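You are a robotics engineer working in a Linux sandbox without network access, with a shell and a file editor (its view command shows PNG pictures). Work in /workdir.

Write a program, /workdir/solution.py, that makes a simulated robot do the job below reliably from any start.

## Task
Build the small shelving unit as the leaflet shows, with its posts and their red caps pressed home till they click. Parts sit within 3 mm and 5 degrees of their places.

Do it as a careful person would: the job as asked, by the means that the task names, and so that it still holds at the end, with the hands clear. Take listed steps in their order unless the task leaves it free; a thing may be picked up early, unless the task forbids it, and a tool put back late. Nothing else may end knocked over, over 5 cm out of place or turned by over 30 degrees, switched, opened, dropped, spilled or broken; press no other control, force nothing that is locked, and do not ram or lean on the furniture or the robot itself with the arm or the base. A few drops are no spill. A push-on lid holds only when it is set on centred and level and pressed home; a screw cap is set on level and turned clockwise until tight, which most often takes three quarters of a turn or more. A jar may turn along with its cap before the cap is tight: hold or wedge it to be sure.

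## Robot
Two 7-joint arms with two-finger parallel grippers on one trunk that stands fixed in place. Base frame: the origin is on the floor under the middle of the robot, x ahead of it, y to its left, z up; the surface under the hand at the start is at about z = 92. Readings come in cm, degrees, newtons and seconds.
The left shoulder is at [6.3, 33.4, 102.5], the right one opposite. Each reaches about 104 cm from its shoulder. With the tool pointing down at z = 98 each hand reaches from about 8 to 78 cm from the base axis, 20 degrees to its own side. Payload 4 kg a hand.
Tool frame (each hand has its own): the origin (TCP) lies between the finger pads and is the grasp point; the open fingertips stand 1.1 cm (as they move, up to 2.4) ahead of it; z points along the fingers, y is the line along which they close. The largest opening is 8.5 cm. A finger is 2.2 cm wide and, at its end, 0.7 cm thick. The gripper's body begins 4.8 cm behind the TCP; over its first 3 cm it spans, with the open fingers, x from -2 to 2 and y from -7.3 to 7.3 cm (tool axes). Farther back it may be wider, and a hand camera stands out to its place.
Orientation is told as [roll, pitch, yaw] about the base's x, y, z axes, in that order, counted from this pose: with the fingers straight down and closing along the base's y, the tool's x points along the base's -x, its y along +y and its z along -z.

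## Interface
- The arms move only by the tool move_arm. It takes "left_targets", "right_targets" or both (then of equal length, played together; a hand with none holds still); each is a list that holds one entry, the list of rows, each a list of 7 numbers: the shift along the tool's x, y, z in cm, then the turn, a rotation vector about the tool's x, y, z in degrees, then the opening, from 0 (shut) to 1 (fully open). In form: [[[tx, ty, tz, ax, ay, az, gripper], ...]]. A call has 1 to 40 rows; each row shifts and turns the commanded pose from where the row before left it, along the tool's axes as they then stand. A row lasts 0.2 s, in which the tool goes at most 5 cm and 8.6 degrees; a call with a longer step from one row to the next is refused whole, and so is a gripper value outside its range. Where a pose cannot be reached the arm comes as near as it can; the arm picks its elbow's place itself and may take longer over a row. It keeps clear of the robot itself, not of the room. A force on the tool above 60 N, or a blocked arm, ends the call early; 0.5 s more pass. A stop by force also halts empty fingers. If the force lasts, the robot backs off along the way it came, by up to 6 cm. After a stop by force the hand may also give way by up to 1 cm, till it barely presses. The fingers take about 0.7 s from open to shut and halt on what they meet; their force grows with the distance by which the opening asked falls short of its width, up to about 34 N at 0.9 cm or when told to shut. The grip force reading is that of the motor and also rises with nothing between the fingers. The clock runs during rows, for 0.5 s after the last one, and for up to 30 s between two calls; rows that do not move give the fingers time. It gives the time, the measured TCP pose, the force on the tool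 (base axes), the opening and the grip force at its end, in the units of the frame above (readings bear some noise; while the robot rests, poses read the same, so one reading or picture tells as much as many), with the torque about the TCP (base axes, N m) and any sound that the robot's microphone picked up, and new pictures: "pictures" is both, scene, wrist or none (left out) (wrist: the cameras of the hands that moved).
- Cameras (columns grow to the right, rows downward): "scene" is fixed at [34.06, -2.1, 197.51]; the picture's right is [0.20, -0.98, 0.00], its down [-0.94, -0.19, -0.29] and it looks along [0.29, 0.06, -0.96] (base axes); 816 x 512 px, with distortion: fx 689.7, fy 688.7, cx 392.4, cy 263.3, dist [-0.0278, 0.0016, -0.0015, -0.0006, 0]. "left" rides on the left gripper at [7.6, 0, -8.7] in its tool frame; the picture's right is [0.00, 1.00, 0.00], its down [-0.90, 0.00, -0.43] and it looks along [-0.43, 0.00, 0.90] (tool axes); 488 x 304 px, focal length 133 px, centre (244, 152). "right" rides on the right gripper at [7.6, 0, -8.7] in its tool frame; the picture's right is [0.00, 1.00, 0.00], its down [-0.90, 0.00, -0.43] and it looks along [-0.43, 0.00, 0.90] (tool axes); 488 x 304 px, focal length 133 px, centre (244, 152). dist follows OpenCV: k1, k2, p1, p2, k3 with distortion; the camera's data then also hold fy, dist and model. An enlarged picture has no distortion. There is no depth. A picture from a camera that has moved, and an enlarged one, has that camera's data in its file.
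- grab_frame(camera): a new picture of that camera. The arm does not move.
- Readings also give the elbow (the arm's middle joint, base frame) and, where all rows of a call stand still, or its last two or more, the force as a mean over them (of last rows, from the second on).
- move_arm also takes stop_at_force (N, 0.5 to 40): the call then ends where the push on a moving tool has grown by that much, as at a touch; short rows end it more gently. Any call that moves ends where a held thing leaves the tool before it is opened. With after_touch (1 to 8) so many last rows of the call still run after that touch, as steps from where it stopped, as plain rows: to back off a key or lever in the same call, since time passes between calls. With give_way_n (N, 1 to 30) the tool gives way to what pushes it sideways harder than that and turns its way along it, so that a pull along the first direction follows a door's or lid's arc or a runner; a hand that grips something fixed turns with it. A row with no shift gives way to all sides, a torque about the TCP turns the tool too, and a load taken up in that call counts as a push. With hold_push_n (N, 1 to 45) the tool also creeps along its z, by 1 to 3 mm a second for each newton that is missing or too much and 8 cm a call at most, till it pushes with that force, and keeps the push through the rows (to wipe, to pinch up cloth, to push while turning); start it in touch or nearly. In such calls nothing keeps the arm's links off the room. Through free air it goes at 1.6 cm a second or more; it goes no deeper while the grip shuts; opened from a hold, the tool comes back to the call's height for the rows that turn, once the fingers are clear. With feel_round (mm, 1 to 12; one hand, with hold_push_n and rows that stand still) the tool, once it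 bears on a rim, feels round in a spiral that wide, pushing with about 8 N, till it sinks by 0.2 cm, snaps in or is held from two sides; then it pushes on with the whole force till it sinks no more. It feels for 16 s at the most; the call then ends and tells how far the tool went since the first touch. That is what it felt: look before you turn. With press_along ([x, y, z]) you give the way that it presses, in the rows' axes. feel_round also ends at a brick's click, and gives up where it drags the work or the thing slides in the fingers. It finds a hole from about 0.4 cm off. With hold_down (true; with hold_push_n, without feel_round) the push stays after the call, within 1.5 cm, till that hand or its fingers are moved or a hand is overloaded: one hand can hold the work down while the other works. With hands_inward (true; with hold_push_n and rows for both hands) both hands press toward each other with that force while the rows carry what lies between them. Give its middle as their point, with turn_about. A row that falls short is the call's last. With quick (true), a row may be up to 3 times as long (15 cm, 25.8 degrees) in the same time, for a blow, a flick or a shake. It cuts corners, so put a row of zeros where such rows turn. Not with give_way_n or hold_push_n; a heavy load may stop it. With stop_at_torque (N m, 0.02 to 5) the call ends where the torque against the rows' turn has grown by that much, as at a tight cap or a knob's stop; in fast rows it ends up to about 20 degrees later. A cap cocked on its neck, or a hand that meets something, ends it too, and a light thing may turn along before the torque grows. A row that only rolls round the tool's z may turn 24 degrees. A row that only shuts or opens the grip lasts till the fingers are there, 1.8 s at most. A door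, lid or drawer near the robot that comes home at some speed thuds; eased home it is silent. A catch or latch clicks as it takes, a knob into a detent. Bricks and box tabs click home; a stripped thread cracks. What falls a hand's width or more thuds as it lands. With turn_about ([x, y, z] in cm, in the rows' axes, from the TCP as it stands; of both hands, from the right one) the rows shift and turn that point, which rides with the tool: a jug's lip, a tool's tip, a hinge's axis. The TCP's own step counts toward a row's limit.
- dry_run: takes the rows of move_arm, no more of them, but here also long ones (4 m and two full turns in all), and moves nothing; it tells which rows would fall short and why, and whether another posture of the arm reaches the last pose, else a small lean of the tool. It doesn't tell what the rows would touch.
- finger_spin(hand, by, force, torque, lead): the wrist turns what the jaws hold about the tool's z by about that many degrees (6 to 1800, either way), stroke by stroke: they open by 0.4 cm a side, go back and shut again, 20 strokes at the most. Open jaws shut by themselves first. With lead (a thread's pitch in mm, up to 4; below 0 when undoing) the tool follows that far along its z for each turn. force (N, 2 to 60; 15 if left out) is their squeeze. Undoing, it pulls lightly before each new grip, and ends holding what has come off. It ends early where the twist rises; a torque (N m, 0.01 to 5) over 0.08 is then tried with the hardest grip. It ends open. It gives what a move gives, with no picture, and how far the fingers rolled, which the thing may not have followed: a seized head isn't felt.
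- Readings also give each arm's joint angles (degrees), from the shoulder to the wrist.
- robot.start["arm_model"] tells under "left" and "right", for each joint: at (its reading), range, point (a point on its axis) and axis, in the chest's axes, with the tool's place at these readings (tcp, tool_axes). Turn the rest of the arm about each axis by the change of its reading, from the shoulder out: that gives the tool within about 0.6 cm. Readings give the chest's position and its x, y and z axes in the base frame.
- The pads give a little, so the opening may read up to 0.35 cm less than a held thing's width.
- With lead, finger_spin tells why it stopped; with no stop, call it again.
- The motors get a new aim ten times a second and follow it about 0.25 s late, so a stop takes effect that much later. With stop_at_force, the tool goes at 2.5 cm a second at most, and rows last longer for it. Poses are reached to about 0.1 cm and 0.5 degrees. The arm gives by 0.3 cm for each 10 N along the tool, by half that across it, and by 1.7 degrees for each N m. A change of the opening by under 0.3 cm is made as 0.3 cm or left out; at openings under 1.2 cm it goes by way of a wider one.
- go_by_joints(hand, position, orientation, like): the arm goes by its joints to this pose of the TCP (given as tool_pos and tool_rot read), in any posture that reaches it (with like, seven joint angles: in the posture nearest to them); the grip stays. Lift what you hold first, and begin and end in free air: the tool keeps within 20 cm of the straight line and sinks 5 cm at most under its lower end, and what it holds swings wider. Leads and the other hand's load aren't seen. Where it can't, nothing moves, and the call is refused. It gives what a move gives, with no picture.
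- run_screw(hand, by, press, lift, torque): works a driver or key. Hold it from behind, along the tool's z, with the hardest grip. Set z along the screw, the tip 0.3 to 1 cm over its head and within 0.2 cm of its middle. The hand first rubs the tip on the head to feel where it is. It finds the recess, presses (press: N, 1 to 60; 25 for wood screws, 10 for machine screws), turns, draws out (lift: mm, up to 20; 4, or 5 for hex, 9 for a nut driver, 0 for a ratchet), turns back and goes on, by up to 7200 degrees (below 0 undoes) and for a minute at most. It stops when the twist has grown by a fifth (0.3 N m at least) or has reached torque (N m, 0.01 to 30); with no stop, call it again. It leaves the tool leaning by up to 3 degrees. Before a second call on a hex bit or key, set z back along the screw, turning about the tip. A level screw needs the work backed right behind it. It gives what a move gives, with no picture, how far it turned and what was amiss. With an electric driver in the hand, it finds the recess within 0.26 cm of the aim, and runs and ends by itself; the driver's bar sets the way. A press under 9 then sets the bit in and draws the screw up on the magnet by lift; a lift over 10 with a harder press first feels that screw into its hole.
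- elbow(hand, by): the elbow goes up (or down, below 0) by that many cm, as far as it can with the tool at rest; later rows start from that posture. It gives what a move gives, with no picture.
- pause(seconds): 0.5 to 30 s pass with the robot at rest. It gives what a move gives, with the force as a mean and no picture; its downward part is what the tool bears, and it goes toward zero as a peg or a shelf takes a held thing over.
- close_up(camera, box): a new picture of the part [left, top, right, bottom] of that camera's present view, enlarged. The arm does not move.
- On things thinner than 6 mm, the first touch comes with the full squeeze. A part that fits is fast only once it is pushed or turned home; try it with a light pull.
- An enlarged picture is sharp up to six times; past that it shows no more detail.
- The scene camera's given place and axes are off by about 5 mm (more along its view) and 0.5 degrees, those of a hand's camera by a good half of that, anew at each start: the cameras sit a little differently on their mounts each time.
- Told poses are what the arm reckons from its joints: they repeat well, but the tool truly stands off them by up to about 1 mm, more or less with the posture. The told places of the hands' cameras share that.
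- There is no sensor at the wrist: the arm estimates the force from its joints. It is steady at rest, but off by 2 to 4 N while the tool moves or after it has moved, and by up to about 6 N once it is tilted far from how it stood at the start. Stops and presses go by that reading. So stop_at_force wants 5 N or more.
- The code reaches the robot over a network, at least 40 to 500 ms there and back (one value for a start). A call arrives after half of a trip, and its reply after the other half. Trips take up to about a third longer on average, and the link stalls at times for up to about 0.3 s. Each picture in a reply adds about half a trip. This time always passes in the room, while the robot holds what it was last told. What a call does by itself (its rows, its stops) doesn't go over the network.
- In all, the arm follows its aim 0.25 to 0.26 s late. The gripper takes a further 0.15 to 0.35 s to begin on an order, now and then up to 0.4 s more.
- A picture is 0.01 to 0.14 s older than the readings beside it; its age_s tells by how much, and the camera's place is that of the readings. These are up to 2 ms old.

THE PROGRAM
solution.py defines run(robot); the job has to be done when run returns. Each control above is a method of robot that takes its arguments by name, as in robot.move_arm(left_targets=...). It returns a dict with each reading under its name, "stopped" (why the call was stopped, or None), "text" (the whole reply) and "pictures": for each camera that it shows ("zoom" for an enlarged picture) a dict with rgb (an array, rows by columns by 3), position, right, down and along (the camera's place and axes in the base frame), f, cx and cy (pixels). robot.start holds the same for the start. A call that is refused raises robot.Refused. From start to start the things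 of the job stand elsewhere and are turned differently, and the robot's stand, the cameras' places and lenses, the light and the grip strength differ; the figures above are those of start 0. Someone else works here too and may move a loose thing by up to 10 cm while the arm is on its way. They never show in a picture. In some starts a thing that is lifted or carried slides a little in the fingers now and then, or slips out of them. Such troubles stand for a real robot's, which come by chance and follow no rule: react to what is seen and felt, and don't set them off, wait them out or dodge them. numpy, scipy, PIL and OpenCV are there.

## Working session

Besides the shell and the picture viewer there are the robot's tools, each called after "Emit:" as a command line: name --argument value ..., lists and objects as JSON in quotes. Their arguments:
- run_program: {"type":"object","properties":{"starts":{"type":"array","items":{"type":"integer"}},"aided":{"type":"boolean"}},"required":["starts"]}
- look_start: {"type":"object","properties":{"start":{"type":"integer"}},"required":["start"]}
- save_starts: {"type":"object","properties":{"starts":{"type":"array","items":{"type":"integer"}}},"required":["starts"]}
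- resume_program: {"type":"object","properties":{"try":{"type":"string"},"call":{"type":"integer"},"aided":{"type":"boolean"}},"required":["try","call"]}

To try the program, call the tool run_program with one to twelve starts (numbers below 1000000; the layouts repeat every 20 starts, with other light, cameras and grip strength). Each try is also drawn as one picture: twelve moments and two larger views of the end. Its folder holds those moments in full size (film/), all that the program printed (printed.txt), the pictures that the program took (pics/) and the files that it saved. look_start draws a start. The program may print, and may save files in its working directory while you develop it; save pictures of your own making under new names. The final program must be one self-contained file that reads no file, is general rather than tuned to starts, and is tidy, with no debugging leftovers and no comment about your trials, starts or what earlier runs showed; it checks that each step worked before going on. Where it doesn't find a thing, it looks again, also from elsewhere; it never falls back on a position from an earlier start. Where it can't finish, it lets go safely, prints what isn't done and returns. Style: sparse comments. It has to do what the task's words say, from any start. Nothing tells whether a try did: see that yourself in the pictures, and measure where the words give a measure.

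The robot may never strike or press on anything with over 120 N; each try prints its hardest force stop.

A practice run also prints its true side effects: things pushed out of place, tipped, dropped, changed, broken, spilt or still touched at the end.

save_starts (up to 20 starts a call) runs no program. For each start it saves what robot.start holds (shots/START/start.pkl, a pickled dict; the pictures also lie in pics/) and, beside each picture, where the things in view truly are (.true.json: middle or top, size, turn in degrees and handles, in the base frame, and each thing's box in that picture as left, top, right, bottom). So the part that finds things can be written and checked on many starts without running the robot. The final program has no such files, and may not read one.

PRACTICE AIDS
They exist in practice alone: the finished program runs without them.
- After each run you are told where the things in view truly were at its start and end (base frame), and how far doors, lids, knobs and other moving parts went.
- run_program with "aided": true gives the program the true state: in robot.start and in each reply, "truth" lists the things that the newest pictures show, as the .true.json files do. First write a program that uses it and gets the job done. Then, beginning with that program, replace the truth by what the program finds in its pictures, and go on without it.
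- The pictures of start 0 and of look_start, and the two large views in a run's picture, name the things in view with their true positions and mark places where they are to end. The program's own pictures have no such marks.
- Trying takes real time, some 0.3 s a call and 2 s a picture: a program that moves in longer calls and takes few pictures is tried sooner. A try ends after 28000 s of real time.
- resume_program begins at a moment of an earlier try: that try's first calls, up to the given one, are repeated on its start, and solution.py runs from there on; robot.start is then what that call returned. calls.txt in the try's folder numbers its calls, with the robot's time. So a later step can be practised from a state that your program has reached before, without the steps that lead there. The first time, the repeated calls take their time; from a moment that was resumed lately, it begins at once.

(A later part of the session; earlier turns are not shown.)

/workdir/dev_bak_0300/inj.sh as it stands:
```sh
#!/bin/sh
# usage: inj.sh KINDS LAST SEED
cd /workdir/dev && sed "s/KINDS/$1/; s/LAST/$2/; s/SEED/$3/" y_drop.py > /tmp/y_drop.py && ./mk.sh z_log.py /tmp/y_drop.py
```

```bash
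cd /workdir/dev && ls -la && wc -l *.py && cat mk.sh inj.sh
```

```text
total 200
drwxr-xr-x 3 agent agent  4096 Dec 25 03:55 .
drwxr-xr-x 8 agent agent  4096 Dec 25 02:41 ..
-rw-r--r-- 1 agent agent  8138 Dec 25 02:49 a_geom.py
-rw-r--r-- 1 agent agent 13539 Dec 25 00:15 b_motion.py
-rw-r--r-- 1 agent agent 15178 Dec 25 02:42 c_vision.py
-rw-r--r-- 1 agent agent 13789 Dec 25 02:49 d_scene.py
-rw-r--r-- 1 agent agent 25451 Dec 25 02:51 e_build.py
-rw-r--r-- 1 agent agent   320 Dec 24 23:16 ed.py
-rw-r--r-- 1 agent agent  3771 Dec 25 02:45 fake.py
-rw-r--r-- 1 agent agent  1050 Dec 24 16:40 grip.py
-rwxr-xr-x 1 agent agent   191 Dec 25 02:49 inj.sh
-rw-r--r-- 1 agent agent  1883 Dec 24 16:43 kin0.py
-rw-r--r-- 1 agent agent  2520 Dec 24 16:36 lib0.py
-rwxr-xr-x 1 agent agent   147 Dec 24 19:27 mk.sh
-rw-r--r-- 1 agent agent   512 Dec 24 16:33 mont.py
drwxr-xr-x 2 agent agent  4096 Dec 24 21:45 old1
-rw-r--r-- 1 agent agent   728 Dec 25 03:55 plan0.py
-rw-r--r-- 1 agent agent   792 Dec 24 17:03 show.py
-rw-r--r-- 1 agent agent  1606 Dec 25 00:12 tv.py
-rw-r--r-- 1 agent agent  1493 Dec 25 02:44 tv2.py
-rw-r--r-- 1 agent agent  1359 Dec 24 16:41 vis0.py
-rw-r--r-- 1 agent agent  9126 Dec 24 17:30 x_mech.py
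-rw-r--r-- 1 agent agent  1216 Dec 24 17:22 x_shelf.py
-rw-r--r-- 1 agent agent  8325 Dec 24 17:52 x_stat.py
-rw-r--r-- 1 agent agent  7951 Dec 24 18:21 x_stat2.py
-rw-r--r-- 1 agent agent   708 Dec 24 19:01 x_survey.py
-rw-r--r-- 1 agent agent  1972 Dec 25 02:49 y_drop.py
-rw-r--r-- 1 agent agent  6582 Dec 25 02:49 z_log.py
   221 a_geom.py
   265 b_motion.py
   306 c_vision.py
   245 d_scene.py
   549 e_build.py
     5 ed.py
    54 fake.py
    21 grip.py
    32 kin0.py
    47 lib0.py
    12 mont.py
    15 plan0.py
    14 show.py
    28 tv.py
    24 tv2.py
    24 vis0.py
   122 x_mech.py
    23 x_shelf.py
   125 x_stat.py
   117 x_stat2.py
    14 x_survey.py
    43 y_drop.py
    97 z_log.py
  2403 total
#!/bin/sh
# usage: mk.sh [extra dev parts...]
cd /workdir/dev && cat a_geom.py b_motion.py c_vision.py d_scene.py e_build.py "$@" > ../solution.py
#!/bin/sh
# usage: inj.sh KINDS LAST SEED REPEAT
cd /workdir/dev && sed "s/KINDS/$1/; s/LAST/$2/; s/SEED/$3/; s/REPEAT/${4:-1}/" y_drop.py > /tmp/y_drop.py && ./mk.sh z_log.py /tmp/y_drop.py
```

```bash
cd /workdir/dev && cat a_geom.py b_motion.py
```

```text
"""Builds the small shelving unit: posts, short spacers, shelf, long spacers, shelf, caps.

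Lengths are in cm and angles in degrees. Poses are 4x4 matrices in the base frame; a part's
own frame has its origin in the middle of its foot and z along its axis.
"""
import copy
import itertools
from collections import Counter
from dataclasses import dataclass, replace

import cv2
import numpy as np
from scipy import ndimage, optimize
from scipy.spatial.transform import Rotation

UP = np.array([0.0, 0.0, 1.0])
DOWN_TOOL = np.diag([-1.0, 1.0, -1.0])
TABLE_Z, BOARD_THICKNESS = 92.0, 1.2
FULL_OPENING, FINGER_WIDTH = 8.5, 2.2

# The kit: radius and height of its round parts, and where the four corner tubes are.
ROUND = {"post": (0.6, 19.0), "short spacer": (0.98, 4.5), "long spacer": (0.98, 6.5),
         "cap": (0.95, 1.8), "holder": (1.25, 2.8), "peg": (0.6, 2.0), "post top": (0.6, 0.93),
         "post shaft": (0.6, 1.2)}
CORNERS = np.array([[9.0, 5.0, 0.0], [-9.0, 5.0, 0.0], [-9.0, -5.0, 0.0], [9.0, -5.0, 0.0]])
PLATE = np.array([22.0, 14.0, 0.8])
SOCKET_RADIUS, SOCKET_TOP = 1.13, 3.0
SLEEVE_RADIUS, SHELF_HEIGHT, SHELF_FLOOR, RAIL_RADIUS = 1.08, 2.2, 0.3, 0.2
BORE, CHAMFER = 0.65, 0.15
POST_BEVEL, CAP_BEVEL = (0.2, 0.33), (0.35, 0.35)
LEAFLET, LEAFLET_LEAN = np.array([30.0, 41.6, 0.0]), 31.0


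class Trouble(Exception):
    """A step could not be done."""


class Astray(Trouble):
    """A part is not where it was thought to be."""


def turn(axis, degrees):
    return Rotation.from_euler(axis, degrees, degrees=True).as_matrix()


def pose(position=(0, 0, 0), rotation=np.eye(3)):
    out = np.eye(4)
    out[:3, :3], out[:3, 3] = rotation, position
    return out


def poses(points, rotations=(np.eye(3),)):
    """Every rotation at every point."""
    frames = np.tile(np.eye(4), (len(rotations), len(points), 1, 1))
    frames[..., :3, 3], frames[..., :3, :3] = points, np.array(rotations)[:, None]
    return frames.reshape(-1, 4, 4)


def along(axes):
    """Rotations whose z is the given axis and whose x points as far down as it can."""
    x, y, z = np.transpose(axes)
    return Rotation.from_euler("ZY", np.transpose([np.arctan2(y, x), np.arctan2(np.hypot(x, y), z)])).as_matrix()


LYING = turn("y", 90)
CAMERA = pose([7.6, 0, -8.7], turn("y", -25.5) @ turn("z", 90))
PICTURE, FOCUS = np.array([488, 304]), 133.0
LEAFLET_SHEET = pose(UP * 0.8, turn("y", LEAFLET_LEAN - 90)) @ pose([LEAFLET[0] / 2, 0, 0])


def apply(frame, points):
    return np.asarray(points, float) @ frame[:3, :3].T + frame[:3, 3]


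def end_for_end(length):
    return pose(UP * length, turn("x", 180))


def shifted(frame, by):
    return pose(frame[:3, 3] + by, frame[:3, :3])


def nudged(frame, six):
    """The frame after a shift and a turn (radians) along its own axes."""
    return frame @ pose(six[:3], Rotation.from_rotvec(six[3:]).as_matrix())


def unit(v):
    return v / np.linalg.norm(v, axis=-1, keepdims=True)


def angle_between(a, b):
    return np.degrees(np.arccos(np.clip(unit(a) @ unit(b), -1, 1)))


def hand_rotation(heading, tilt):
    """Fingers lean from straight down toward the heading, with the camera on the upper side."""
    return turn("z", heading) @ turn("y", -tilt) @ DOWN_TOOL @ turn("z", 180)


def between(a, b, step, degrees):
    """Poses on the straight way from a to b, without a."""
    spin = Rotation.from_matrix(a[:3, :3].T @ b[:3, :3]).as_rotvec()
    shift = b[:3, 3] - a[:3, 3]
    n = int(np.ceil(max(np.linalg.norm(shift) / step, np.degrees(np.linalg.norm(spin)) / degrees, 1e-6)))
    return [pose(a[:3, 3] + shift * t, a[:3, :3] @ Rotation.from_rotvec(spin * t).as_matrix())
            for t in np.arange(1, n + 1) / n]


def ring(radius, z, count=16):
    a = np.arange(count) * 2 * np.pi / count
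    return np.stack([radius * np.cos(a), radius * np.sin(a), np.full(count, float(z))], 1)


def box_points(low, high, step=1.3):
    counts = np.ceil(np.abs(np.subtract(high, low)) / step).astype(int) + 1
    return np.stack(np.meshgrid(*map(np.linspace, low, high, counts), indexing="ij"), -1).reshape(-1, 3)


@dataclass
class Solid:
    """A cylinder (size: radius, height) or a box (size: three lengths) standing on its frame."""
    frame: np.ndarray
    size: tuple

    def distance(self, points):
        p = (points - self.frame[:3, 3]) @ self.frame[:3, :3]
        axial = np.abs(p[..., 2] - self.size[-1] / 2) - self.size[-1] / 2
        if len(self.size) == 2:
            d = [np.hypot(p[..., 0], p[..., 1]) - self.size[0], axial]
        else:
            d = [np.abs(p[..., 0]) - self.size[0] / 2, np.abs(p[..., 1]) - self.size[1] / 2, axial]
        return np.sqrt(sum(np.maximum(x, 0) ** 2 for x in d)) + np.minimum(np.maximum.reduce(d), 0)

    @property
    def top(self):
        return self.frame[2, 3] + self.size[-1]

    def points(self):
        if len(self.size) == 2:
            heights = np.linspace(0, self.size[1], int(self.size[1] / 1.5) + 2)
            return apply(self.frame, np.vstack([ring(self.size[0], z, 8) for z in heights]))
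        x, y, z = self.size
        return apply(self.frame, box_points((-x / 2, -y / 2, 0), (x / 2, y / 2, z), 2.5))


@dataclass(eq=False)
class Part:
    """A thing and its pose; keyed where it matters, and is known, which of its like ends is the foot."""
    kind: str
    frame: np.ndarray
    keyed: bool = False

    @classmethod
    def around(cls, kind, middle, axis):
        return cls(kind, pose(middle - axis * ROUND[kind][1] / 2, along(axis)))

    @property
    def height(self):
        return ROUND[self.kind][1] if self.kind in ROUND else SHELF_HEIGHT if self.kind == "shelf" else SOCKET_TOP

    @property
    def foot(self):
        return self.frame[:3, 3]

    @property
    def axis(self):
        return self.frame[:3, 2]

    @property
    def middle(self):
        return self.foot + self.axis * self.height / 2

    @property
    def upright(self):
        return self.axis[2] > 0.97

    @property
    def reversible(self):
        return self.kind in ROUND and self.kind != "cap" and not self.keyed

    def core(self):
        """Points on the part's axis, or on those of its corner tubes."""
        along = np.outer(np.linspace(0.8, self.height - 0.8, int(self.height / 1.6) + 1), UP)
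        return apply(self.frame, along if self.kind in ROUND else (CORNERS[:, None] + along).reshape(-1, 3))

    def offset(self, other):
        """How far the other part is from being in this one's place."""
        gaps = np.linalg.norm(self.core()[:, None] - other.core(), axis=2).min(1).max()
        return gaps if self.reversible else max(gaps, np.linalg.norm(self.axis - other.axis))

    def points(self):
        return np.vstack([solid.points() for solid in self.solids()])

    def solids(self):
        if self.kind in ROUND:
            return [Solid(self.frame, ROUND[self.kind])]
        if self.kind == "leaflet":
            return [Solid(self.frame @ LEAFLET_SHEET @ pose(-UP), (LEAFLET[0] + 1.5, LEAFLET[1] + 1.5, 1.2))]
        if self.kind == "base":
            boxes, radius = [((0, 0, 0), tuple(PLATE))], SOCKET_RADIUS
        else:
            (x, y, _), wall = CORNERS[0], 2 * RAIL_RADIUS
            boxes, radius = [((0, 0, 0), (2 * x, 2 * y, SHELF_FLOOR))], SLEEVE_RADIUS
            for side in (1, -1):
                boxes += [((0, side * y, 0), (2 * x, wall, SHELF_HEIGHT)), ((side * x, 0, 0), (wall, 2 * y, SHELF_HEIGHT))]
        return ([Solid(self.frame @ pose(place), size) for place, size in boxes]
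                + [Solid(self.frame @ pose(corner), (radius, self.height)) for corner in CORNERS])


def clearance(points, solids, far=12.0):
    """Least distance, up to far, from each set of points (last two axes) to any of the solids."""
    sets = points.reshape(-1, *points.shape[-2:])
    centres = sets.mean(1)
    sizes = np.linalg.norm(sets - centres[:, None], axis=2).max(1)
    least = np.full(len(sets), far)
    for solid in solids:
        near = solid.distance(centres) - sizes < least
        if near.any():
            least[near] = np.minimum(least[near], solid.distance(sets[near]).min(1))
    return least.reshape(points.shape[:-2])


def finger_tip(width):
    return -3.35 + np.sqrt(5.7 ** 2 - (width / 2 - 0.67) ** 2)


def hand_pieces(width):
    """Convex pieces of the hand, each as points in the tool frame; the two pads come first."""
    tip, inner = finger_tip(width), width / 2
    hinge = np.array([inner + 0.65, tip - 4.85])
    knuckle = np.array([5.7 + 0.06 * width, -6.9 - 0.22 * width])

    def link(a, b, half, thick):
        return np.array([[x, y + dy, z] for y, z in np.linspace(a, b, 6)
                         for x in (-half, 0, half) for dy in (-thick, thick)])

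    finger = [np.vstack([box_points((-1.1, inner, tip - 3.75), (1.1, inner + 0.75, tip)),
                         box_points((-0.8, inner + 1.4, tip - 3.75), (0.8, inner + 1.4, tip - 0.8))]),
              link(hinge + (0.4, 1.1), (1.3, -8.4), 1.95, 0.7),
              link(hinge + (1.8, 0.2), knuckle, 1.4, 0.7),
              link(knuckle, (3.0, -9.0), 1.4, 0.7)]
    pieces = [piece * (1, side, 1) for piece in finger for side in (1, -1)]
    return pieces + [box_points((-1.6, -2.5, -10.5), (1.6, 2.5, -4.8), 1.7),
                     np.vstack([ring(3.8, z) for z in np.arange(-26.4, -10, 2.0)]),
                     box_points((-5.7, -2.7, -12.4), (-3.0, 2.7, -8.5)),
                     box_points((3.5, -4.7, -17.0), (7.9, 4.7, -14.4), 2.4),
                     box_points((6.5, -1.3, -11.5), (9.6, 1.3, -8.2), 1.7)]


class Chain:
    """Kinematics of one arm; every method works on a batch of postures."""

    def __init__(self, start, side):
        model = start["arm_model"][side]
        chest, origin = np.array(start["chest axes"]), np.array(start["chest position"])
        self.zero, self.range = np.array(model["at"]), np.array(model["range"])
        self.axes = unit(np.array(model["axis"]) @ chest)
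        self.points = np.array(model["point"]) @ chest + origin
        self.tcp = np.array(model["tcp"]) @ chest + origin
        self.rotation = Rotation.from_matrix((np.array(model["tool_axes"]) @ chest).T).as_matrix()
        self.cross = np.array([np.cross(np.eye(3), a) for a in self.axes])

    def forward(self, q):
        change = np.radians(q - self.zero)
        rot, shift = np.tile(np.eye(3), (len(q), 1, 1)), np.zeros((len(q), 3))
        points, axes = [], []
        for i, k in enumerate(self.cross):
            points.append(rot @ self.points[i] + shift)
            axes.append(rot @ self.axes[i])
            a = change[:, i, None, None]
            rot = rot @ (np.eye(3) + np.sin(a) * k + (1 - np.cos(a)) * (k @ k))
            shift = points[-1] - rot @ self.points[i]
        return rot @ self.tcp + shift, rot @ self.rotation, np.stack(points, 1), np.stack(axes, 1)

    def solve(self, q, goal, steps):
        """Least joint motion toward the goal poses, which is also how the robot follows rows."""
        for _ in range(steps):
            tcp, rot, points, axes = self.forward(q)
            miss = np.hstack([(goal[..., :3, 3] - tcp) / 30,
                              Rotation.from_matrix(goal[..., :3, :3] @ rot.transpose(0, 2, 1)).as_rotvec()])
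            jac = np.concatenate([np.cross(axes, tcp[:, None] - points) / 30, axes], 2)
            step = (jac @ np.linalg.solve(jac.transpose(0, 2, 1) @ jac + 1e-4 * np.eye(6), miss[..., None]))[..., 0]
            q = q + np.degrees(step / np.maximum(1, np.abs(step).max(1, keepdims=True) / 0.5))
        return q, 30 * np.linalg.norm(miss, axis=1)

    def inside(self, q):
        return np.all((q > self.range[:, 0] + 4) & (q < self.range[:, 1] - 4), 1) & (q[:, 3] > 14)

    def strain(self, q):
        """Grows toward the joints' ends, a straight wrist or elbow and a low or twisted elbow."""
        room = np.minimum(q - self.range[:, 0], self.range[:, 1] - q)
        wanted = np.array([30, 20, 30, 14, 30, 14, 30])
        elbow = self.forward(q)[2][:, 3, 2] - self.points[1, 2]
        return (np.sum(np.maximum(0, 1 - room / wanted) ** 2, 1) * 12
                + np.maximum(0, 1 - q[:, 5] / 35) ** 2 * 10 + (q[:, 2] / 55) ** 2
                + np.maximum(0, 1 - q[:, 3] / 40) ** 2 * 10
                + np.maximum(0, 1 - elbow / 32) ** 2 * 20)

    def links(self, q):
        """Points along the upper arm and the forearm."""
        joints = self.forward(q)[2]
        t = np.linspace(0, 1, 8)[1:, None]
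        return np.concatenate([joints[:, a, None] * (1 - t) + joints[:, b, None] * t for a, b in ((1, 3), (3, 5))], 1)


@dataclass
class Plan:
    cost: float
    choice: int
    path: list
    first: np.ndarray
    last: np.ndarray


class Arm:
    LINK_RADIUS = 6.0

    def __init__(self, robot, side):
        self.robot, self.side = robot, side
        self.outward = 1 if side == "left" else -1
        self.mount = np.zeros(6)
        self.chain = Chain(robot.start, side)
        self.opening = 1.0
        self.load = self.hold = self.source = None
        self.clicked = False
        self.read(robot.start)
        self.aim = self.frame
        self.resting = self.solids()

    def read(self, reply):
        self.frame = pose(reply[self.side + "_tool_pos"], turn("xyz", reply[self.side + "_tool_rot"]) @ DOWN_TOOL)
        self.q = np.array(reply[self.side + "_joint angles"])
        self.width = reply[self.side + "_grip_width"]
        self.force = np.array(reply[self.side + "_contact_force"])
        self.stopped = reply["stopped"]
        self.clicked |= any(line.startswith("heard") and ("snap" in line or "click" in line)
                            for line in reply["text"].splitlines())
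        if self.load is not None and (self.width < 0.1 or "left the tool" in (self.stopped or "")):
            kind, self.load, self.aim = self.load.kind, None, self.frame
            raise Astray(f"the {kind} slipped from the fingers")

    def play(self, rows, **options):
        for i in range(0, len(rows), 40):
            self.read(self.robot.move_arm(**{self.side + "_targets": [rows[i:i + 40]]}, pictures="none", **options))
            if self.stopped:
                along_line = "row's line" in self.stopped
                self.aim = pose(self.frame[:3, 3], self.aim[:3, :3]) if along_line else self.frame
                break

    def line(self, goal, step=3.0, **options):
        rows = []
        for frame in between(self.aim, goal, step, 7.0):
            move = np.linalg.inv(self.aim) @ frame
            spin = Rotation.from_matrix(move[:3, :3]).as_rotvec(degrees=True)
            rows.append([*move[:3, 3].tolist(), *spin.tolist(), self.opening])
            self.aim = frame
        self.play(rows, **options)

    def lift(self, height, step=3.0, **options):
        self.line(shifted(self.aim, UP * height), step, **options)

    def trim(self, goal, step=1.0, **options):
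        """In free air: brings the measured pose, rather than the commanded one, to the goal."""
        self.line(goal @ np.linalg.inv(self.frame) @ self.aim, step, **options)

    def grip(self, width):
        self.opening = float(np.clip(width / FULL_OPENING, 0, 1))
        self.play([[0.0] * 6 + [self.opening]])

    def push_down(self, force, sideways=np.zeros(3), rows=5, **options):
        step, down = np.array([sideways / rows, -UP]) @ self.aim[:3, :3]
        self.play([[*step.tolist(), 0.0, 0.0, 0.0, self.opening]] * rows, hold_push_n=force, press_along=down.tolist(), **options)
        self.aim = pose(self.frame[:3, 3], self.aim[:3, :3])

    def held(self):
        return Part(self.load.kind, self.frame @ self.load.frame)

    def look(self, points, margin, masked=True):
        """An enlarged picture that takes in the points with a margin round them."""
        points = (points[:, None] + np.vstack([np.eye(3), -np.eye(3)]) * margin).reshape(-1, 3)
        local = apply(np.linalg.inv(self.frame @ CAMERA), points)
        pixels = local[:, :2] / np.maximum(local[:, 2:], 0.5) * FOCUS + PICTURE / 2
        low, high = pixels.min(0).clip(0, PICTURE), pixels.max(0).clip(0, PICTURE)
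        share = np.clip(np.max((high - low) / PICTURE), 0.2, 1.0)
        return self.view((low + high) / 2, share, np.linalg.norm(local.mean(0)), masked)

    def view(self, middle, share, distance, masked=True):
        half = PICTURE / 2 * share
        middle = np.clip(middle, half, PICTURE - half)
        box = np.round([*(middle - half), *(middle + half)]).astype(int).tolist()
        return View(self.robot.close_up(camera=self.side, box=box)["pictures"]["zoom"], self, distance, masked)

    def swing(self, goal, q):
        angles = Rotation.from_matrix(goal[:3, :3] @ DOWN_TOOL).as_euler("xyz", degrees=True)
        self.read(self.robot.go_by_joints(hand=self.side, position=goal[:3, 3].tolist(),
                                          orientation=angles.tolist(), like=q.tolist()))
        self.aim = self.frame if self.stopped else goal

    def outline(self):
        """Points of the hand and of what it holds, in the tool frame."""
        load = [] if self.load is None else [self.hold.sweep(self.load.kind) if self.hold.sag else self.load.points()]
        return np.vstack(hand_pieces(self.width) + load)

    def solids(self):
        """This arm as an obstacle for the other one."""
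        joints = self.chain.forward(self.q[None])[2][0]
        out = []
        for a, b, radius in ((joints[1], joints[3], 6.5), (joints[3], joints[5], 6.5), (joints[5], self.frame[:3, 3], 9.0)):
            rot = Rotation.align_vectors([b - a], [UP])[0].as_matrix()
            out.append(Solid(pose(a - 5 * unit(b - a), rot), (radius, np.linalg.norm(b - a) + 10)))
        return out

    def plans(self, paths, solids, costs=None):
        """Postures in which the hand can follow one of the paths (equally long lists of poses), best first."""
        paths = np.array(paths)
        q, choice = [], []
        for i, path in enumerate(paths):
            wrist = path[0, :3, 3] - 31 * path[0, :3, 2] - self.chain.points[1]
            azimuth = np.degrees(np.arctan2(wrist[1], wrist[0])) * self.chain.axes[0, 2]
            for swivel, roll in itertools.product((-55, -25, 0, 25, 55), (-60, 60)):
                q.append([azimuth + 0.6 * swivel, 30, swivel, 85, roll, 65, 0])
                choice.append(i)
        q, choice = np.array(q), np.array(choice)
        first = (self.chain.solve(q, paths[choice, 0], 25)[0] + 180) % 360 - 180
        q, worst, good = first, np.zeros(len(q)), np.ones(len(q), bool)
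        for k in range(paths.shape[1]):
            q, miss = self.chain.solve(q, paths[choice, k], 4)
            room = clearance(self.chain.links(q), solids) - self.LINK_RADIUS
            good &= self.chain.inside(q) & (miss < 0.2) & (room > 1.0) & (q[:, 5] > 10)
            worst = np.maximum(worst, self.chain.strain(q) + np.maximum(0, 4 - room) * 0.5)
        total = worst + (0 if costs is None else np.asarray(costs)[choice])
        return [Plan(total[i], choice[i], list(paths[choice[i]]), first[i], q[i]) for i in np.argsort(total) if good[i]]

    def swing_is_clear(self, a, b, solids, margin):
        q = np.linspace(a, b, int(np.abs(b - a).max() / 2.5) + 2)
        tcp, rot = self.chain.forward(q)[:2]
        if np.linalg.norm(tcp - np.linspace(tcp[0], tcp[-1], len(q)), axis=1).max() > 7:
            return False
        if tcp[:, 2].min() < min(tcp[0, 2], tcp[-1, 2]) - 3:
            return False
        room = clearance(self.outline()[::2] @ rot.transpose(0, 2, 1) + tcp[:, None], solids)
        return room.min() > margin and clearance(self.chain.links(q), solids).min() > self.LINK_RADIUS + 0.5

    def route(self, plan, legs, detour, solids):
        """Stops on a bowed way to the plan's start, with the joints changing evenly; None if it isn't clear."""
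        goal = plan.path[0]
        ends = np.array([apply(frame, self.outline()) for frame in (self.frame, goal)])
        margin = min(2.0, clearance(ends, solids).min() - 1.0)
        stops, last = [], self.q
        for share in np.arange(1, legs + 1) / legs:
            frame, q = goal, plan.first
            if share < 1:
                guess = (self.q + (plan.first - self.q) * share)[None]
                position = self.frame[:3, 3] * (1 - share) + goal[:3, 3] * share
                position += np.sqrt(np.sin(np.pi * share)) * np.array([-detour[0], 0, detour[1]])
                frame = pose(position, self.chain.forward(guess)[1][0])
                (q,), miss = self.chain.solve(guess, frame, 12)
                if miss[0] > 0.2 or not self.chain.inside(q[None])[0]:
                    return None
            if not self.swing_is_clear(last, q, solids, margin):
                return None
            stops.append((frame, q))
            last = q
        return stops

    def travel(self, plans, solids):
        """Goes by the joints to the start of the best plan that has a clear way; returns that plan or None."""
        ways = [(1, (0, 0)), (3, (0, 0)), (4, (3, 3)), (5, (0, 8)), (5, (10, 4)), (5, (8, 12)), (6, (20, 5)), (6, (18, 16))]
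        plans = sorted(plans, key=lambda p: p.cost + np.abs(p.first - self.q).sum() / 100)
        for group in (plans[:3], plans[3:40:4]):
            for (legs, detour), plan in itertools.product(ways, group):
                stops = self.route(plan, legs, detour, solids)
                if stops and self.follow(stops):
                    return plan
        return None

    def follow(self, stops):
        try:
            for frame, q in stops:
                self.swing(frame, q)
                if self.stopped:
                    return False
        except self.robot.Refused:
            return False
        return True
```

```bash
cd /workdir/dev && cat e_build.py
```

```text
STEPS = (("post", 0.8), ("short spacer", 3.0), ("shelf", 7.5), ("long spacer", 9.7), ("shelf", 16.2), ("cap", 18.6))
SNAPPING = ("post", "cap")
POST_TOP = PLATE[2] + ROUND["post"][1]
HEADROOM, SEATED = 3.0, 0.55
TRUNK = Solid(pose(), (28, 48, 170))

# Places of the left hand (x, y, z, heading, tilt); those of the right hand are their mirror images.
PARK = (36, 46, 126, 0, 15)
LOOKS = ((34, 36, 122, 0, 15), (50, 32, 122, 0, 25), (64, 30, 122, -70, 25), (50, 8, 122, 0, 25), (34, 12, 122, 0, 15))
FURTHER_LOOKS = ((56, 44, 124, 10, 10), (58, 4, 126, -30, 10), (56, 30, 112, -80, 60), (42, 10, 108, -10, 65), (50, 30, 122, -140, 20))

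# Directions (heading, tilt) from which the left hand looks at a thing.
BASE_LOOKS = ((-10, 15), (-80, 35), (10, 50), (-70, 12))
CLOSE_LOOKS = ((-80, 40), (-10, 15), (10, 50), (70, 40), (-45, 45), (40, 20), (-120, 35), (120, 35), (0, 70))

# How far a held part may have shifted and turned along its own axes.
PLAY_IN_HAND = {"short spacer": (0.3, 0.05, 0.6, 0, 2, 0), "long spacer": (0.3, 0.05, 0.6, 0, 2, 0),
                "cap": (0.3, 0.05, 0.3, 0, 0, 0), "shelf": (0.5, 0.15, 0.6, 2, 3, 1)}


@dataclass
class Hold:
    """A way to grip a part: the tool's pose in the part's frame, openings of the fingers, and how far it may sag."""
    tool: np.ndarray
    width: float
    approach: float
    release: float
    sag: float = 0.0

    def sweep(self, kind):
        """Points that the held part may take up, in the tool frame."""
        points = Part(kind, np.linalg.inv(self.tool)).points()
        return np.vstack([points @ turn("y", angle).T for angle in np.arange(0, self.sag + 1, 20)])


def holds(kind):
    """Ways to grip a part, the best first."""
    if kind == "shelf":
        return [Hold(pose([1.3 * side, -CORNERS[0, 1], 3.05], hand_rotation(90 - 90 * side, 15)), 2 * RAIL_RADIUS, 2.5, 2.5)
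                for side in (1, -1)]
    radius, length = ROUND[kind]

    def across(angle, height, depth, spare):
        rotation = hand_rotation(0, angle)
        sag = angle if abs(height - length / 2) > 4 else 0
        return Hold(pose(UP * height - rotation[:, 2] * depth, rotation), 2 * radius, 2 * radius + spare, 2 * radius + 1, sag)

    def at_tips(angle, height):
        """The fingers reach only so far past the axis that the part can lie on a floor."""
        reach = (radius - 0.12 - FINGER_WIDTH / 2 * np.cos(np.radians(angle))) / np.sin(np.radians(angle))
        return across(angle, height, finger_tip(2 * radius) - reach, 1.1)

    standing, lying = {"post": ((60, 9.5, 0.6), [*itertools.product((80, 86, 68, 56), (11, 9.5, 13, 7.5)),
                                                (80, 15), (80, 17.5), (60, 15), (60, 17.5), (40, 17.8)]),
                       "short spacer": ((60, 3.3, 0.6), ((65, 3.1), (78, 3.3), (86, 3.3), (55, 2.9))),
                       "long spacer": ((55, 5.0, 0.6), itertools.product((65, 78, 86), (5.0, 3.2))),
                       "cap": ((40, 1.92, 1.1), ((78, 1.5), (86, 1.4), (68, 1.5), (58, 1.4)))}[kind]
    ways = [across(*standing, 2.0)] + [at_tips(*hold) for hold in lying]
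    if kind != "post":
        by_ends = pose([0.2 - finger_tip(length), 0, length / 2], LYING @ turn("z", 90))
        ways.append(Hold(by_ends, length, length + 1.6, length + 1.6))
    if kind == "cap":
        ways += [replace(way, tool=end_for_end(length) @ way.tool) for way in ways[1:]]
    return ways


def twins(part):
    """The poses in which the part would look the same."""
    if part.kind == "shelf":
        return part.frame @ poses([np.zeros(3)], yaws(0, 360, 180))
    frames = [part.frame] + [part.frame @ end_for_end(part.height)] * part.reversible
    return np.vstack([frame @ poses([np.zeros(3)], yaws(0, 360, 10)) for frame in frames])


def station(arm, x, y, z, heading, tilt):
    return pose([x, y * arm.outward, z], hand_rotation(heading * arm.outward, tilt))


def facing(point, heading, tilt, distance):
    """The tool pose from which the camera sees the point clear of the fingers."""
    rotation = hand_rotation(heading, tilt)
    return pose(point - rotation @ (unit(np.array([-0.2, 0, 1])) * distance + CAMERA[:3, 3]), rotation)


def pictures_of(arm, part, margin, masked=True):
    if part.kind == "post":
        ends = apply(part.frame, np.outer([0, 0.55, 1], UP * part.height))
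        return [arm.look(half, margin + 0.6, masked) for half in (ends[:2], ends[1:])]
    return [arm.look(part.points(), margin, masked)]


class Builder:
    def __init__(self, robot):
        self.arms = [Arm(robot, side) for side in ("left", "right")]
        self.scene = Scene()
        self.active = None
        self.first_views = []

    # Moving about

    def obstacles(self, arm):
        return self.scene.solids() + [solid for other in self.arms if other is not arm for solid in other.resting]

    def try_travel(self, arm, plans):
        for _ in range(4 if plans else 0):
            plan = arm.travel(plans, self.obstacles(arm))
            if plan:
                return plan
            arm.lift(5.0)
        return None

    def travel(self, arm, plans):
        plan = self.try_travel(arm, plans)
        if plan is None:
            raise Trouble(f"the {arm.side} arm finds no clear way")
        return plan

    def reaches(self, arm, frame):
        """Goes to the pose if it is free and in reach."""
        solids = self.obstacles(arm)
        free = clearance(apply(frame, arm.outline()), solids + [TRUNK]) > 2
        return bool(free and self.try_travel(arm, arm.plans([[frame]], solids)))

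    def rise(self, arm, unseen=()):
        """Straight up, till the hand and its load are clear of everything."""
        heights = np.arange(0, 31, 1.5)
        room = clearance(apply(arm.frame, arm.outline()) + heights[:, None, None] * UP, [*self.scene.solids(), *unseen], HEADROOM)
        if room[0] < HEADROOM:
            arm.lift(heights[np.argmax(room)], 1.5)

    def park(self, arm):
        self.rise(arm)
        self.reaches(arm, station(arm, *PARK))
        arm.resting = arm.solids()

    def use(self, arm):
        """Only one arm is over the work at a time."""
        if self.active not in (None, arm):
            self.park(self.active)
        self.active = arm

    def free_arms(self):
        return [arm for arm in sorted(self.arms, key=lambda arm: arm is not self.active) if arm.load is None]

    # Looking

    def survey(self, stations):
        views = []
        for arm in self.free_arms():
            self.use(arm)
            views += [arm.view(PICTURE * (0.5, 0.335), 0.5, 35) for place in stations if self.reaches(arm, station(arm, *place))]
        for view, earlier in itertools.product(views, self.first_views):
            if np.linalg.norm(view.told - earlier.told) < 2:
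                view.earlier = earlier
        return views

    def look_round(self, arm, points, middle, distance, directions, count, blocking=()):
        """Pictures of the points from so many of the directions as are open."""
        self.use(arm)
        views = []
        for heading, tilt in directions:
            frame = facing(middle, heading * arm.outward, tilt, distance)
            sight = np.linspace(middle, (frame @ CAMERA)[:3, 3], 30)[3:]
            if len(views) < count and clearance(sight, blocking) > 0.3 and self.reaches(arm, frame):
                views.append(arm.look(points, 2.3))
        return views

    def prepare(self):
        scene = self.scene
        for arm in self.arms:
            self.park(arm)
        views = self.survey(LOOKS)
        self.first_views = list(views)
        if not (scene.find_base(views) and scene.find_kit(views)):
            views += self.survey(FURTHER_LOOKS)
            if scene.base is None and not scene.find_base(views):
                raise Trouble("the base can't be found")
            scene.find_kit(views)
        scene.add_stands()
        scene.find_clutter(views)
        mouths = apply(scene.base.frame, CORNERS + UP * SOCKET_TOP)
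        close = [view for arm in self.free_arms() for view in self.look_round(arm, mouths, mouths.mean(0), 22, BASE_LOOKS, 4)]
        base, marks = calibrate(scene.base, close + views, self.arms)
        if marks < 16:
            raise Trouble("the sockets of the base can't be made out")
        scene.set_base(base, views)

    def stack_points(self):
        return np.vstack([part.core() for part in [self.scene.base] + self.scene.built])

    def stack_is_there(self, arm, tolerance):
        _, shift, score = self.scene.sight_stack([arm.look(self.stack_points(), 2.0)], 0.3)
        return shift < tolerance and score > SURE["stack"]

    def find_stack(self):
        """Measures anew where the base stands; returns the pictures."""
        scene = self.scene
        for play in (0.8, 4.0):
            points = self.stack_points()
            views = self.look_round(self.free_arms()[0], points, scene.base.foot + UP * 8, 30 + 2 * play, CLOSE_LOOKS, 3)
            seen, shift, score = scene.sight_stack(views, play)
            if score > SURE["stack"]:
                if shift > 0.15:
                    scene.move_stack(seen)
                return views
        raise Trouble("the base can't be found")

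    def examine(self, guess):
        """Looks at a place from nearby, and lists the part as loose if it is there."""
        scene = self.scene
        arm = self.active if abs(guess.middle[1]) < 12 else self.arms[int(guess.middle[1] < 0)]
        others = scene.solids()
        scene.loose.append(guess)
        views = self.look_round(arm, guess.points(), guess.middle, 30 if guess.kind == "shelf" else 26, CLOSE_LOOKS, 3, others)
        scene.loose.remove(guess)
        part, score = scene.identify(guess, views)
        if score > SURE_NEARBY[part.kind] and scene.is_new(part):
            scene.loose.append(part)

    def take_stock(self, seat):
        """Forgets loose parts that have gone and looks for all that are missing."""
        scene, views = self.scene, []
        for stations in (LOOKS, FURTHER_LOOKS):
            views += self.survey(stations)
            if stations is LOOKS:
                _, shift, score = scene.sight_stack(views, 0.8)
                if shift > 0.5 or score < SURE["stack"]:
                    self.find_stack()
                scene.forget_gone(views)
            for kind in filter(scene.missing, KIT):
                for guess in scene.guesses(kind, views, self.seated(seat)):
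                    if scene.is_new(guess):
                        self.examine(guess)
                    if not scene.missing(kind):
                        break
            if not scene.missing(seat.kind):
                return

    # Planning a grip

    def shafts(self, part, hold, picking):
        """Free upright ways of the hand to the part, and their costs: each is in, out, and down to the grip."""
        own = [other for other in self.scene.parts if other is part or part.kind in ROUND and other.kind in ROUND
               and part.upright and np.linalg.norm((other.foot - part.foot)[:2]) < 0.6]
        tools = twins(part) @ hold.tool
        tools = tools[(tools[:, 2, 2] < 0.1) & (tools[:, 0, 2] > -0.6) & ((np.abs(tools[:, 2, 1]) < 0.2) | (part.kind == "shelf"))]
        others, all_but_part = self.scene.solids(own), self.scene.solids([part])
        pieces = hand_pieces(hold.approach if picking else hold.release)
        pads, body = np.vstack(pieces[:2] + hand_pieces(hold.width)[:2]), np.vstack(pieces[2:])
        lifts = np.arange(0, 31, 1.5)[:, None, None] * UP
        paths, costs = [], []
        for tool in tools:
            tight = clearance(apply(tool, pads) + lifts[:8] + UP * 0.2, others, 1.0).min()
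            room = clearance(apply(tool, body) + lifts, others, HEADROOM).min() if tight > 0.2 else 0
            if room < 0.4:
                continue
            hand = apply(tool, np.vstack(pieces)[::2]) + lifts
            clear = clearance(hand, all_but_part, 5.0)
            empty = np.flatnonzero((clear >= 5.0) & (clearance(hand, part.solids(), HEADROOM) >= HEADROOM))
            carried = clearance(apply(tool, hold.sweep(part.kind)) + lifts, all_but_part, HEADROOM)
            loaded = np.flatnonzero(np.minimum(clear, carried) >= HEADROOM)
            if len(empty) and len(loaded):
                tops = [1.5 * empty[0], 1.5 * loaded[0]][::1 if picking else -1]
                paths.append([shifted(tool, UP * height) for height in (*tops, *np.linspace(max(tops), 0, 5))])
                costs.append((HEADROOM - room) ** 2 + 10 * max(0, 0.5 - tight))
        return paths, costs

    def plans(self, arm, shafts):
        paths, costs = shafts
        return arm.plans(paths, self.obstacles(arm), costs) if paths else []

    def best_arm(self, part, *shafts):
        """The least cost at which one arm can follow all the shafts, and that arm."""
        options = [(np.inf, None)]
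        for arm in self.arms:
            best = [plan.cost for shaft in shafts for plan in self.plans(arm, shaft)[:1]]
            if len(best) == len(shafts):
                across = max(0, -arm.outward * part.middle[1])
                options.append((sum(best) + 0.2 * across + 1.5 * (arm is not self.active), arm))
        return min(options, key=lambda option: option[0])

    def choose(self, part, goals):
        """An arm, a hold and the first of the goals to which the part can be carried with them, or None."""
        ways, picks = holds(part.kind), {}
        for goal in goals:
            least, choice = np.inf, None
            for i, hold in enumerate(ways):
                if i not in picks:
                    picks[i] = self.shafts(part, hold, True)
                if picks[i][0] and not (hold.sag and goal.upright):
                    cost, arm = self.best_arm(part, picks[i], self.shafts(goal, hold, False))
                    if cost + 3 * bool(i) < least:
                        least, choice = cost + 3 * bool(i), (arm, hold, goal)
                if least < 9:
                    break
            if choice:
                return choice
        return None

    # Handling parts

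    def recheck(self, arm, part, play):
        """Looks at a loose part once more; returns by how much its place had to be corrected."""
        if part.keyed and part.axis[2] < -0.97:
            return 0
        if part.kind == "shelf" or abs(part.axis[2]) > 0.97:
            free = (1, 1, 0, 0, 0, 1)
        else:
            free = (0, 1, part.kind != "post", 1, 0, 0)
        views = pictures_of(arm, part, 3 * play)
        seen, score = refine(part, views, looseness(part, play) * free)
        shift = seen.offset(part)
        if score < SURE[part.kind] or (part.kind == "cap" and shift > 0.8):
            self.scene.loose.remove(part)
            raise Astray(f"the {part.kind} is not where it was")
        part.frame = seen.frame
        return shift

    def grasp(self, arm, part, hold):
        """Picks the part up and lifts it clear."""
        self.use(arm)
        arm.grip(hold.approach)
        for _ in range(3):
            plan = self.travel(arm, self.plans(arm, self.shafts(part, hold, True)))
            way_in, way_out = (frame[2, 3] - plan.path[-1][2, 3] for frame in plan.path[:2])
            tool = np.linalg.inv(part.frame) @ plan.path[-1]
            if self.recheck(arm, part, 0.5) > 0.8:
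                continue
            arm.trim(shifted(part.frame @ tool, UP * way_in))
            arm.lift(-way_in, 0.5, stop_at_force=10)
            if (arm.frame - part.frame @ tool)[2, 3] < 0.35 and self.recheck(arm, part, 0.3) < 0.6:
                arm.trim(part.frame @ tool, 0.3)
                arm.grip(0)
                if -0.35 < arm.width - hold.width < 0.2:
                    self.scene.loose.remove(part)
                    arm.load, arm.hold, arm.source = Part(part.kind, np.linalg.inv(hold.tool)), hold, part
                    return arm.lift(way_out)
                arm.grip(hold.approach)
            arm.lift(plan.path[0][2, 3] - arm.aim[2, 3])
        self.scene.loose.remove(part)
        raise Astray(f"the {part.kind} can't be gripped")

    def measure_load(self, arm):
        """Sees how the part has slid in the fingers."""
        arm.load = Part(arm.load.kind, np.linalg.inv(arm.hold.tool))
        part = arm.held()
        if part.kind == "post":
            # Only its top shows well, so that is sought against two backgrounds. The socket takes out a slight lean.
            slides = box_points((0, -0.2, -3), (0, 0.2, 1.5), 0.04)
            scores, start = -0.06 * np.abs(slides[:, 2]), arm.aim
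            for angle in (5, 0):
                arm.line(start @ arm.load.frame @ pose(UP * angle / 5, turn("z", angle)) @ arm.hold.tool)
                view = arm.look(apply(arm.held().frame, np.outer([-4.5, 2], UP) + UP * part.height), 1.0, False)
                scores += post_ends(view, arm.held().frame @ poses(slides))
            arm.load.frame = arm.load.frame @ pose(slides[np.argmax(scores)] * UP)
        else:
            seen, score = refine(part, pictures_of(arm, part, 1.5, part.kind == "shelf"), PLAY_IN_HAND[part.kind], stiffness=0.004)
            if score > SURE[part.kind]:
                arm.load.frame = np.linalg.inv(arm.frame) @ seen.frame

    def approach(self, arm, goal):
        """Carries the load to over the goal; returns the load's pose there and the height for the way out."""
        self.use(arm)
        plan = self.travel(arm, self.plans(arm, self.shafts(goal, arm.hold, False)))
        return plan.path[-1] @ np.linalg.inv(arm.hold.tool), plan.path[1][2, 3]

    def lower(self, arm, target, mouth):
        """Lowers the load, threading it at the mouth's height over the target; tells whether it came to rest there."""
        def above(height):
            return shifted(target @ np.linalg.inv(arm.load.frame), UP * height)

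        def height():
            return arm.held().foot[2] - target[2, 3]

        def on_line():
            return np.linalg.norm((arm.held().foot - target[:3, 3])[:2]) < 0.9

        low, high = (-2.5, mouth - 0.7) if arm.load.kind == "post" else (-0.9, SEATED)
        arm.trim(above(mouth + 1.5), 1.5)
        arm.trim(above(mouth + 1.0))
        arm.lift(low - mouth - 1.3, 0.5, stop_at_force=10)
        if height() > max(SEATED, mouth - 0.7):
            arm.push_down(12, feel_round=6)
        for _ in range(6):
            before = height()
            if SEATED < before < mouth - 0.7 and on_line():
                arm.push_down(12, give_way_n=4)
            if before - height() < 0.3:
                break
        return low < height() < high and on_line()

    def let_go(self, arm, height):
        arm.load = None
        arm.grip(arm.hold.release)
        arm.lift(height - arm.aim[2, 3])

    def put_down(self, arm, spot):
        self.rise(arm)
        target, way_out = self.approach(arm, spot)
        self.lower(arm, target, ROUND[STANDS[spot.kind]][1] if spot.kind in STANDS and spot.upright else 0)
        self.let_go(arm, way_out)
        self.scene.loose.append(Part(spot.kind, spot.frame, arm.source.keyed))

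    def place(self, arm, seat):
        """Brings the load to its seat and lets go of it."""
        mouth = (SOCKET_TOP if seat.kind == "post" else POST_TOP) - seat.foot[2]
        for attempt in range(3):
            if attempt:
                self.rise(arm)
                self.find_stack()
            target, way_out = self.approach(arm, self.seated(seat))
            self.measure_load(arm)
            if not self.lower(arm, target, mouth):
                continue
            self.press(arm, seat, (20, 28))
            if attempt or not self.awaits_click(seat) or self.stack_is_there(arm, 1.0):
                return self.let_go(arm, way_out)
        self.put_down(arm, arm.source)
        raise Astray(f"the {seat.kind} won't go into its place")

    def touch(self, part, tools):
        """Sets the shut fingertips on the part, in one of these poses; returns the arm and the way it took."""
        for tool in tools:
            shafts = self.shafts(part, Hold(tool, 0, 0, 0), True)
            arm = self.best_arm(part, shafts)[1]
            if arm:
                self.use(arm)
                arm.grip(0)
                plan = self.travel(arm, self.plans(arm, shafts))
                arm.trim(plan.path[0])
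                arm.line(shifted(plan.path[-1], -UP * 1.0), 0.5, stop_at_force=6)
                return arm, plan
        raise Trouble(f"the {part.kind} is out of reach")

    def press_home(self, part):
        """Presses on the top of a part for which the grip was too weak."""
        lower_edge = pose([FINGER_WIDTH / 2, 0, -finger_tip(0)])
        arm, plan = self.touch(part, [pose(UP * part.height, hand_rotation(0, tilt)) @ lower_edge for tilt in (15, 35, 50)])
        if arm.stopped:
            self.press(arm, part, (24, 33))
        arm.line(plan.path[0])

    def press(self, arm, part, forces):
        """Ever harder till it clicks, unless the hand slides."""
        start = arm.frame[2, 3]
        for force in forces:
            if self.awaits_click(part) and arm.frame[2, 3] > start - 0.9:
                arm.push_down(force)

    def awaits_click(self, part):
        return part.kind in SNAPPING and not any(arm.clicked for arm in self.arms)

    # The job

    def seated(self, seat):
        return Part(seat.kind, self.scene.base.frame @ seat.frame, True)

    def seats(self):
        """The places of the parts on the base, in the leaflet's order and the far corners first."""
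        corners = sorted(CORNERS, key=lambda corner: -apply(self.scene.base.frame, corner) @ (3, 1, 0))
        return [Part(kind, pose(corner + UP * level))
                for kind, level in STEPS for corner in ([np.zeros(3)] if kind == "shelf" else corners)]

    def confirm(self, part):
        """Checks that the part that was just let go is in its place and that the base has stayed put."""
        def is_seen(views):
            return rate(part.kind, views, part.frame[None], 0.15)[0] > 0.8 * SURE[part.kind]

        if not (self.stack_is_there(self.active, 0.4) and is_seen(pictures_of(self.active, part, 1.5))):
            if not is_seen(self.find_stack()):
                self.scene.built.remove(part)
                raise Astray(f"the {part.kind} is not in its place")

    def bring(self, seat):
        """Takes one step toward filling the seat; tells whether a part is in it then."""
        goal = self.seated(seat)
        parts = sorted((part for part in self.scene.loose if part.kind == seat.kind),
                       key=lambda part: (part.upright, np.linalg.norm(part.middle - goal.middle)))
        for part in parts:
            if part.offset(goal) < (1.0 if seat.kind in SNAPPING else 0.5):
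                self.scene.loose.remove(part)
                return True
        for part in parts:
            clearings = self.scene.clearings(part.kind) if part.kind in ROUND else ()
            choice = self.choose(part, itertools.chain([goal], clearings))
            if choice:
                arm, hold, place = choice
                self.grasp(arm, part, hold)
                self.place(arm, seat) if place is goal else self.put_down(arm, place)
                return place is goal
        self.scene.loose = [part for part in self.scene.loose if part not in parts]
        raise Astray(f"no {seat.kind} is in reach")

    def fill(self, seat):
        """Fits a part, and starts over whenever one goes astray."""
        scene = self.scene
        for arm in self.arms:
            arm.clicked = False
        for _ in range(10):
            try:
                if not self.bring(seat):
                    continue
                part = self.seated(seat)
                scene.built.append(part)
                self.confirm(part)
                if self.awaits_click(part):
                    self.press_home(part)
                if not self.awaits_click(part):
                    return
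                scene.built.remove(part)
                if part.kind == "cap":
                    raise Trouble("the cap doesn't click")
                print("The post doesn't click; turning it end for end.")
                scene.loose.append(Part(part.kind, part.frame @ end_for_end(part.height), True))
            except Astray as news:
                print(f"Looking round again: {news}.")
                self.active.grip(max(self.active.width, 3.0))
                self.rise(self.active, [Solid(pose(scene.base.foot), (100, POST_TOP))])
                self.take_stock(seat)
        raise Trouble(f"no {seat.kind} could be brought to its place")

    def build(self):
        self.prepare()
        for seat in self.seats():
            self.fill(seat)

    def finish(self):
        """Puts back whatever is still held and takes the hands away."""
        for arm in self.arms:
            if arm.load is not None:
                self.put_down(arm, arm.source)
        if self.active:
            self.park(self.active)


def run(robot):
    builder = Builder(robot)
    for step in (builder.build, builder.finish):
        try:
            step()
        except Exception as trouble:
            print(f"Stopped: {trouble}.")
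    undone = Counter(KIT) - Counter(part.kind for part in builder.scene.built)
    if undone:
        print("Not done, still to be fitted:", ", ".join(f"{count} x {kind}" for kind, count in undone.items()))
    else:
        print("The shelving unit is built.")
```

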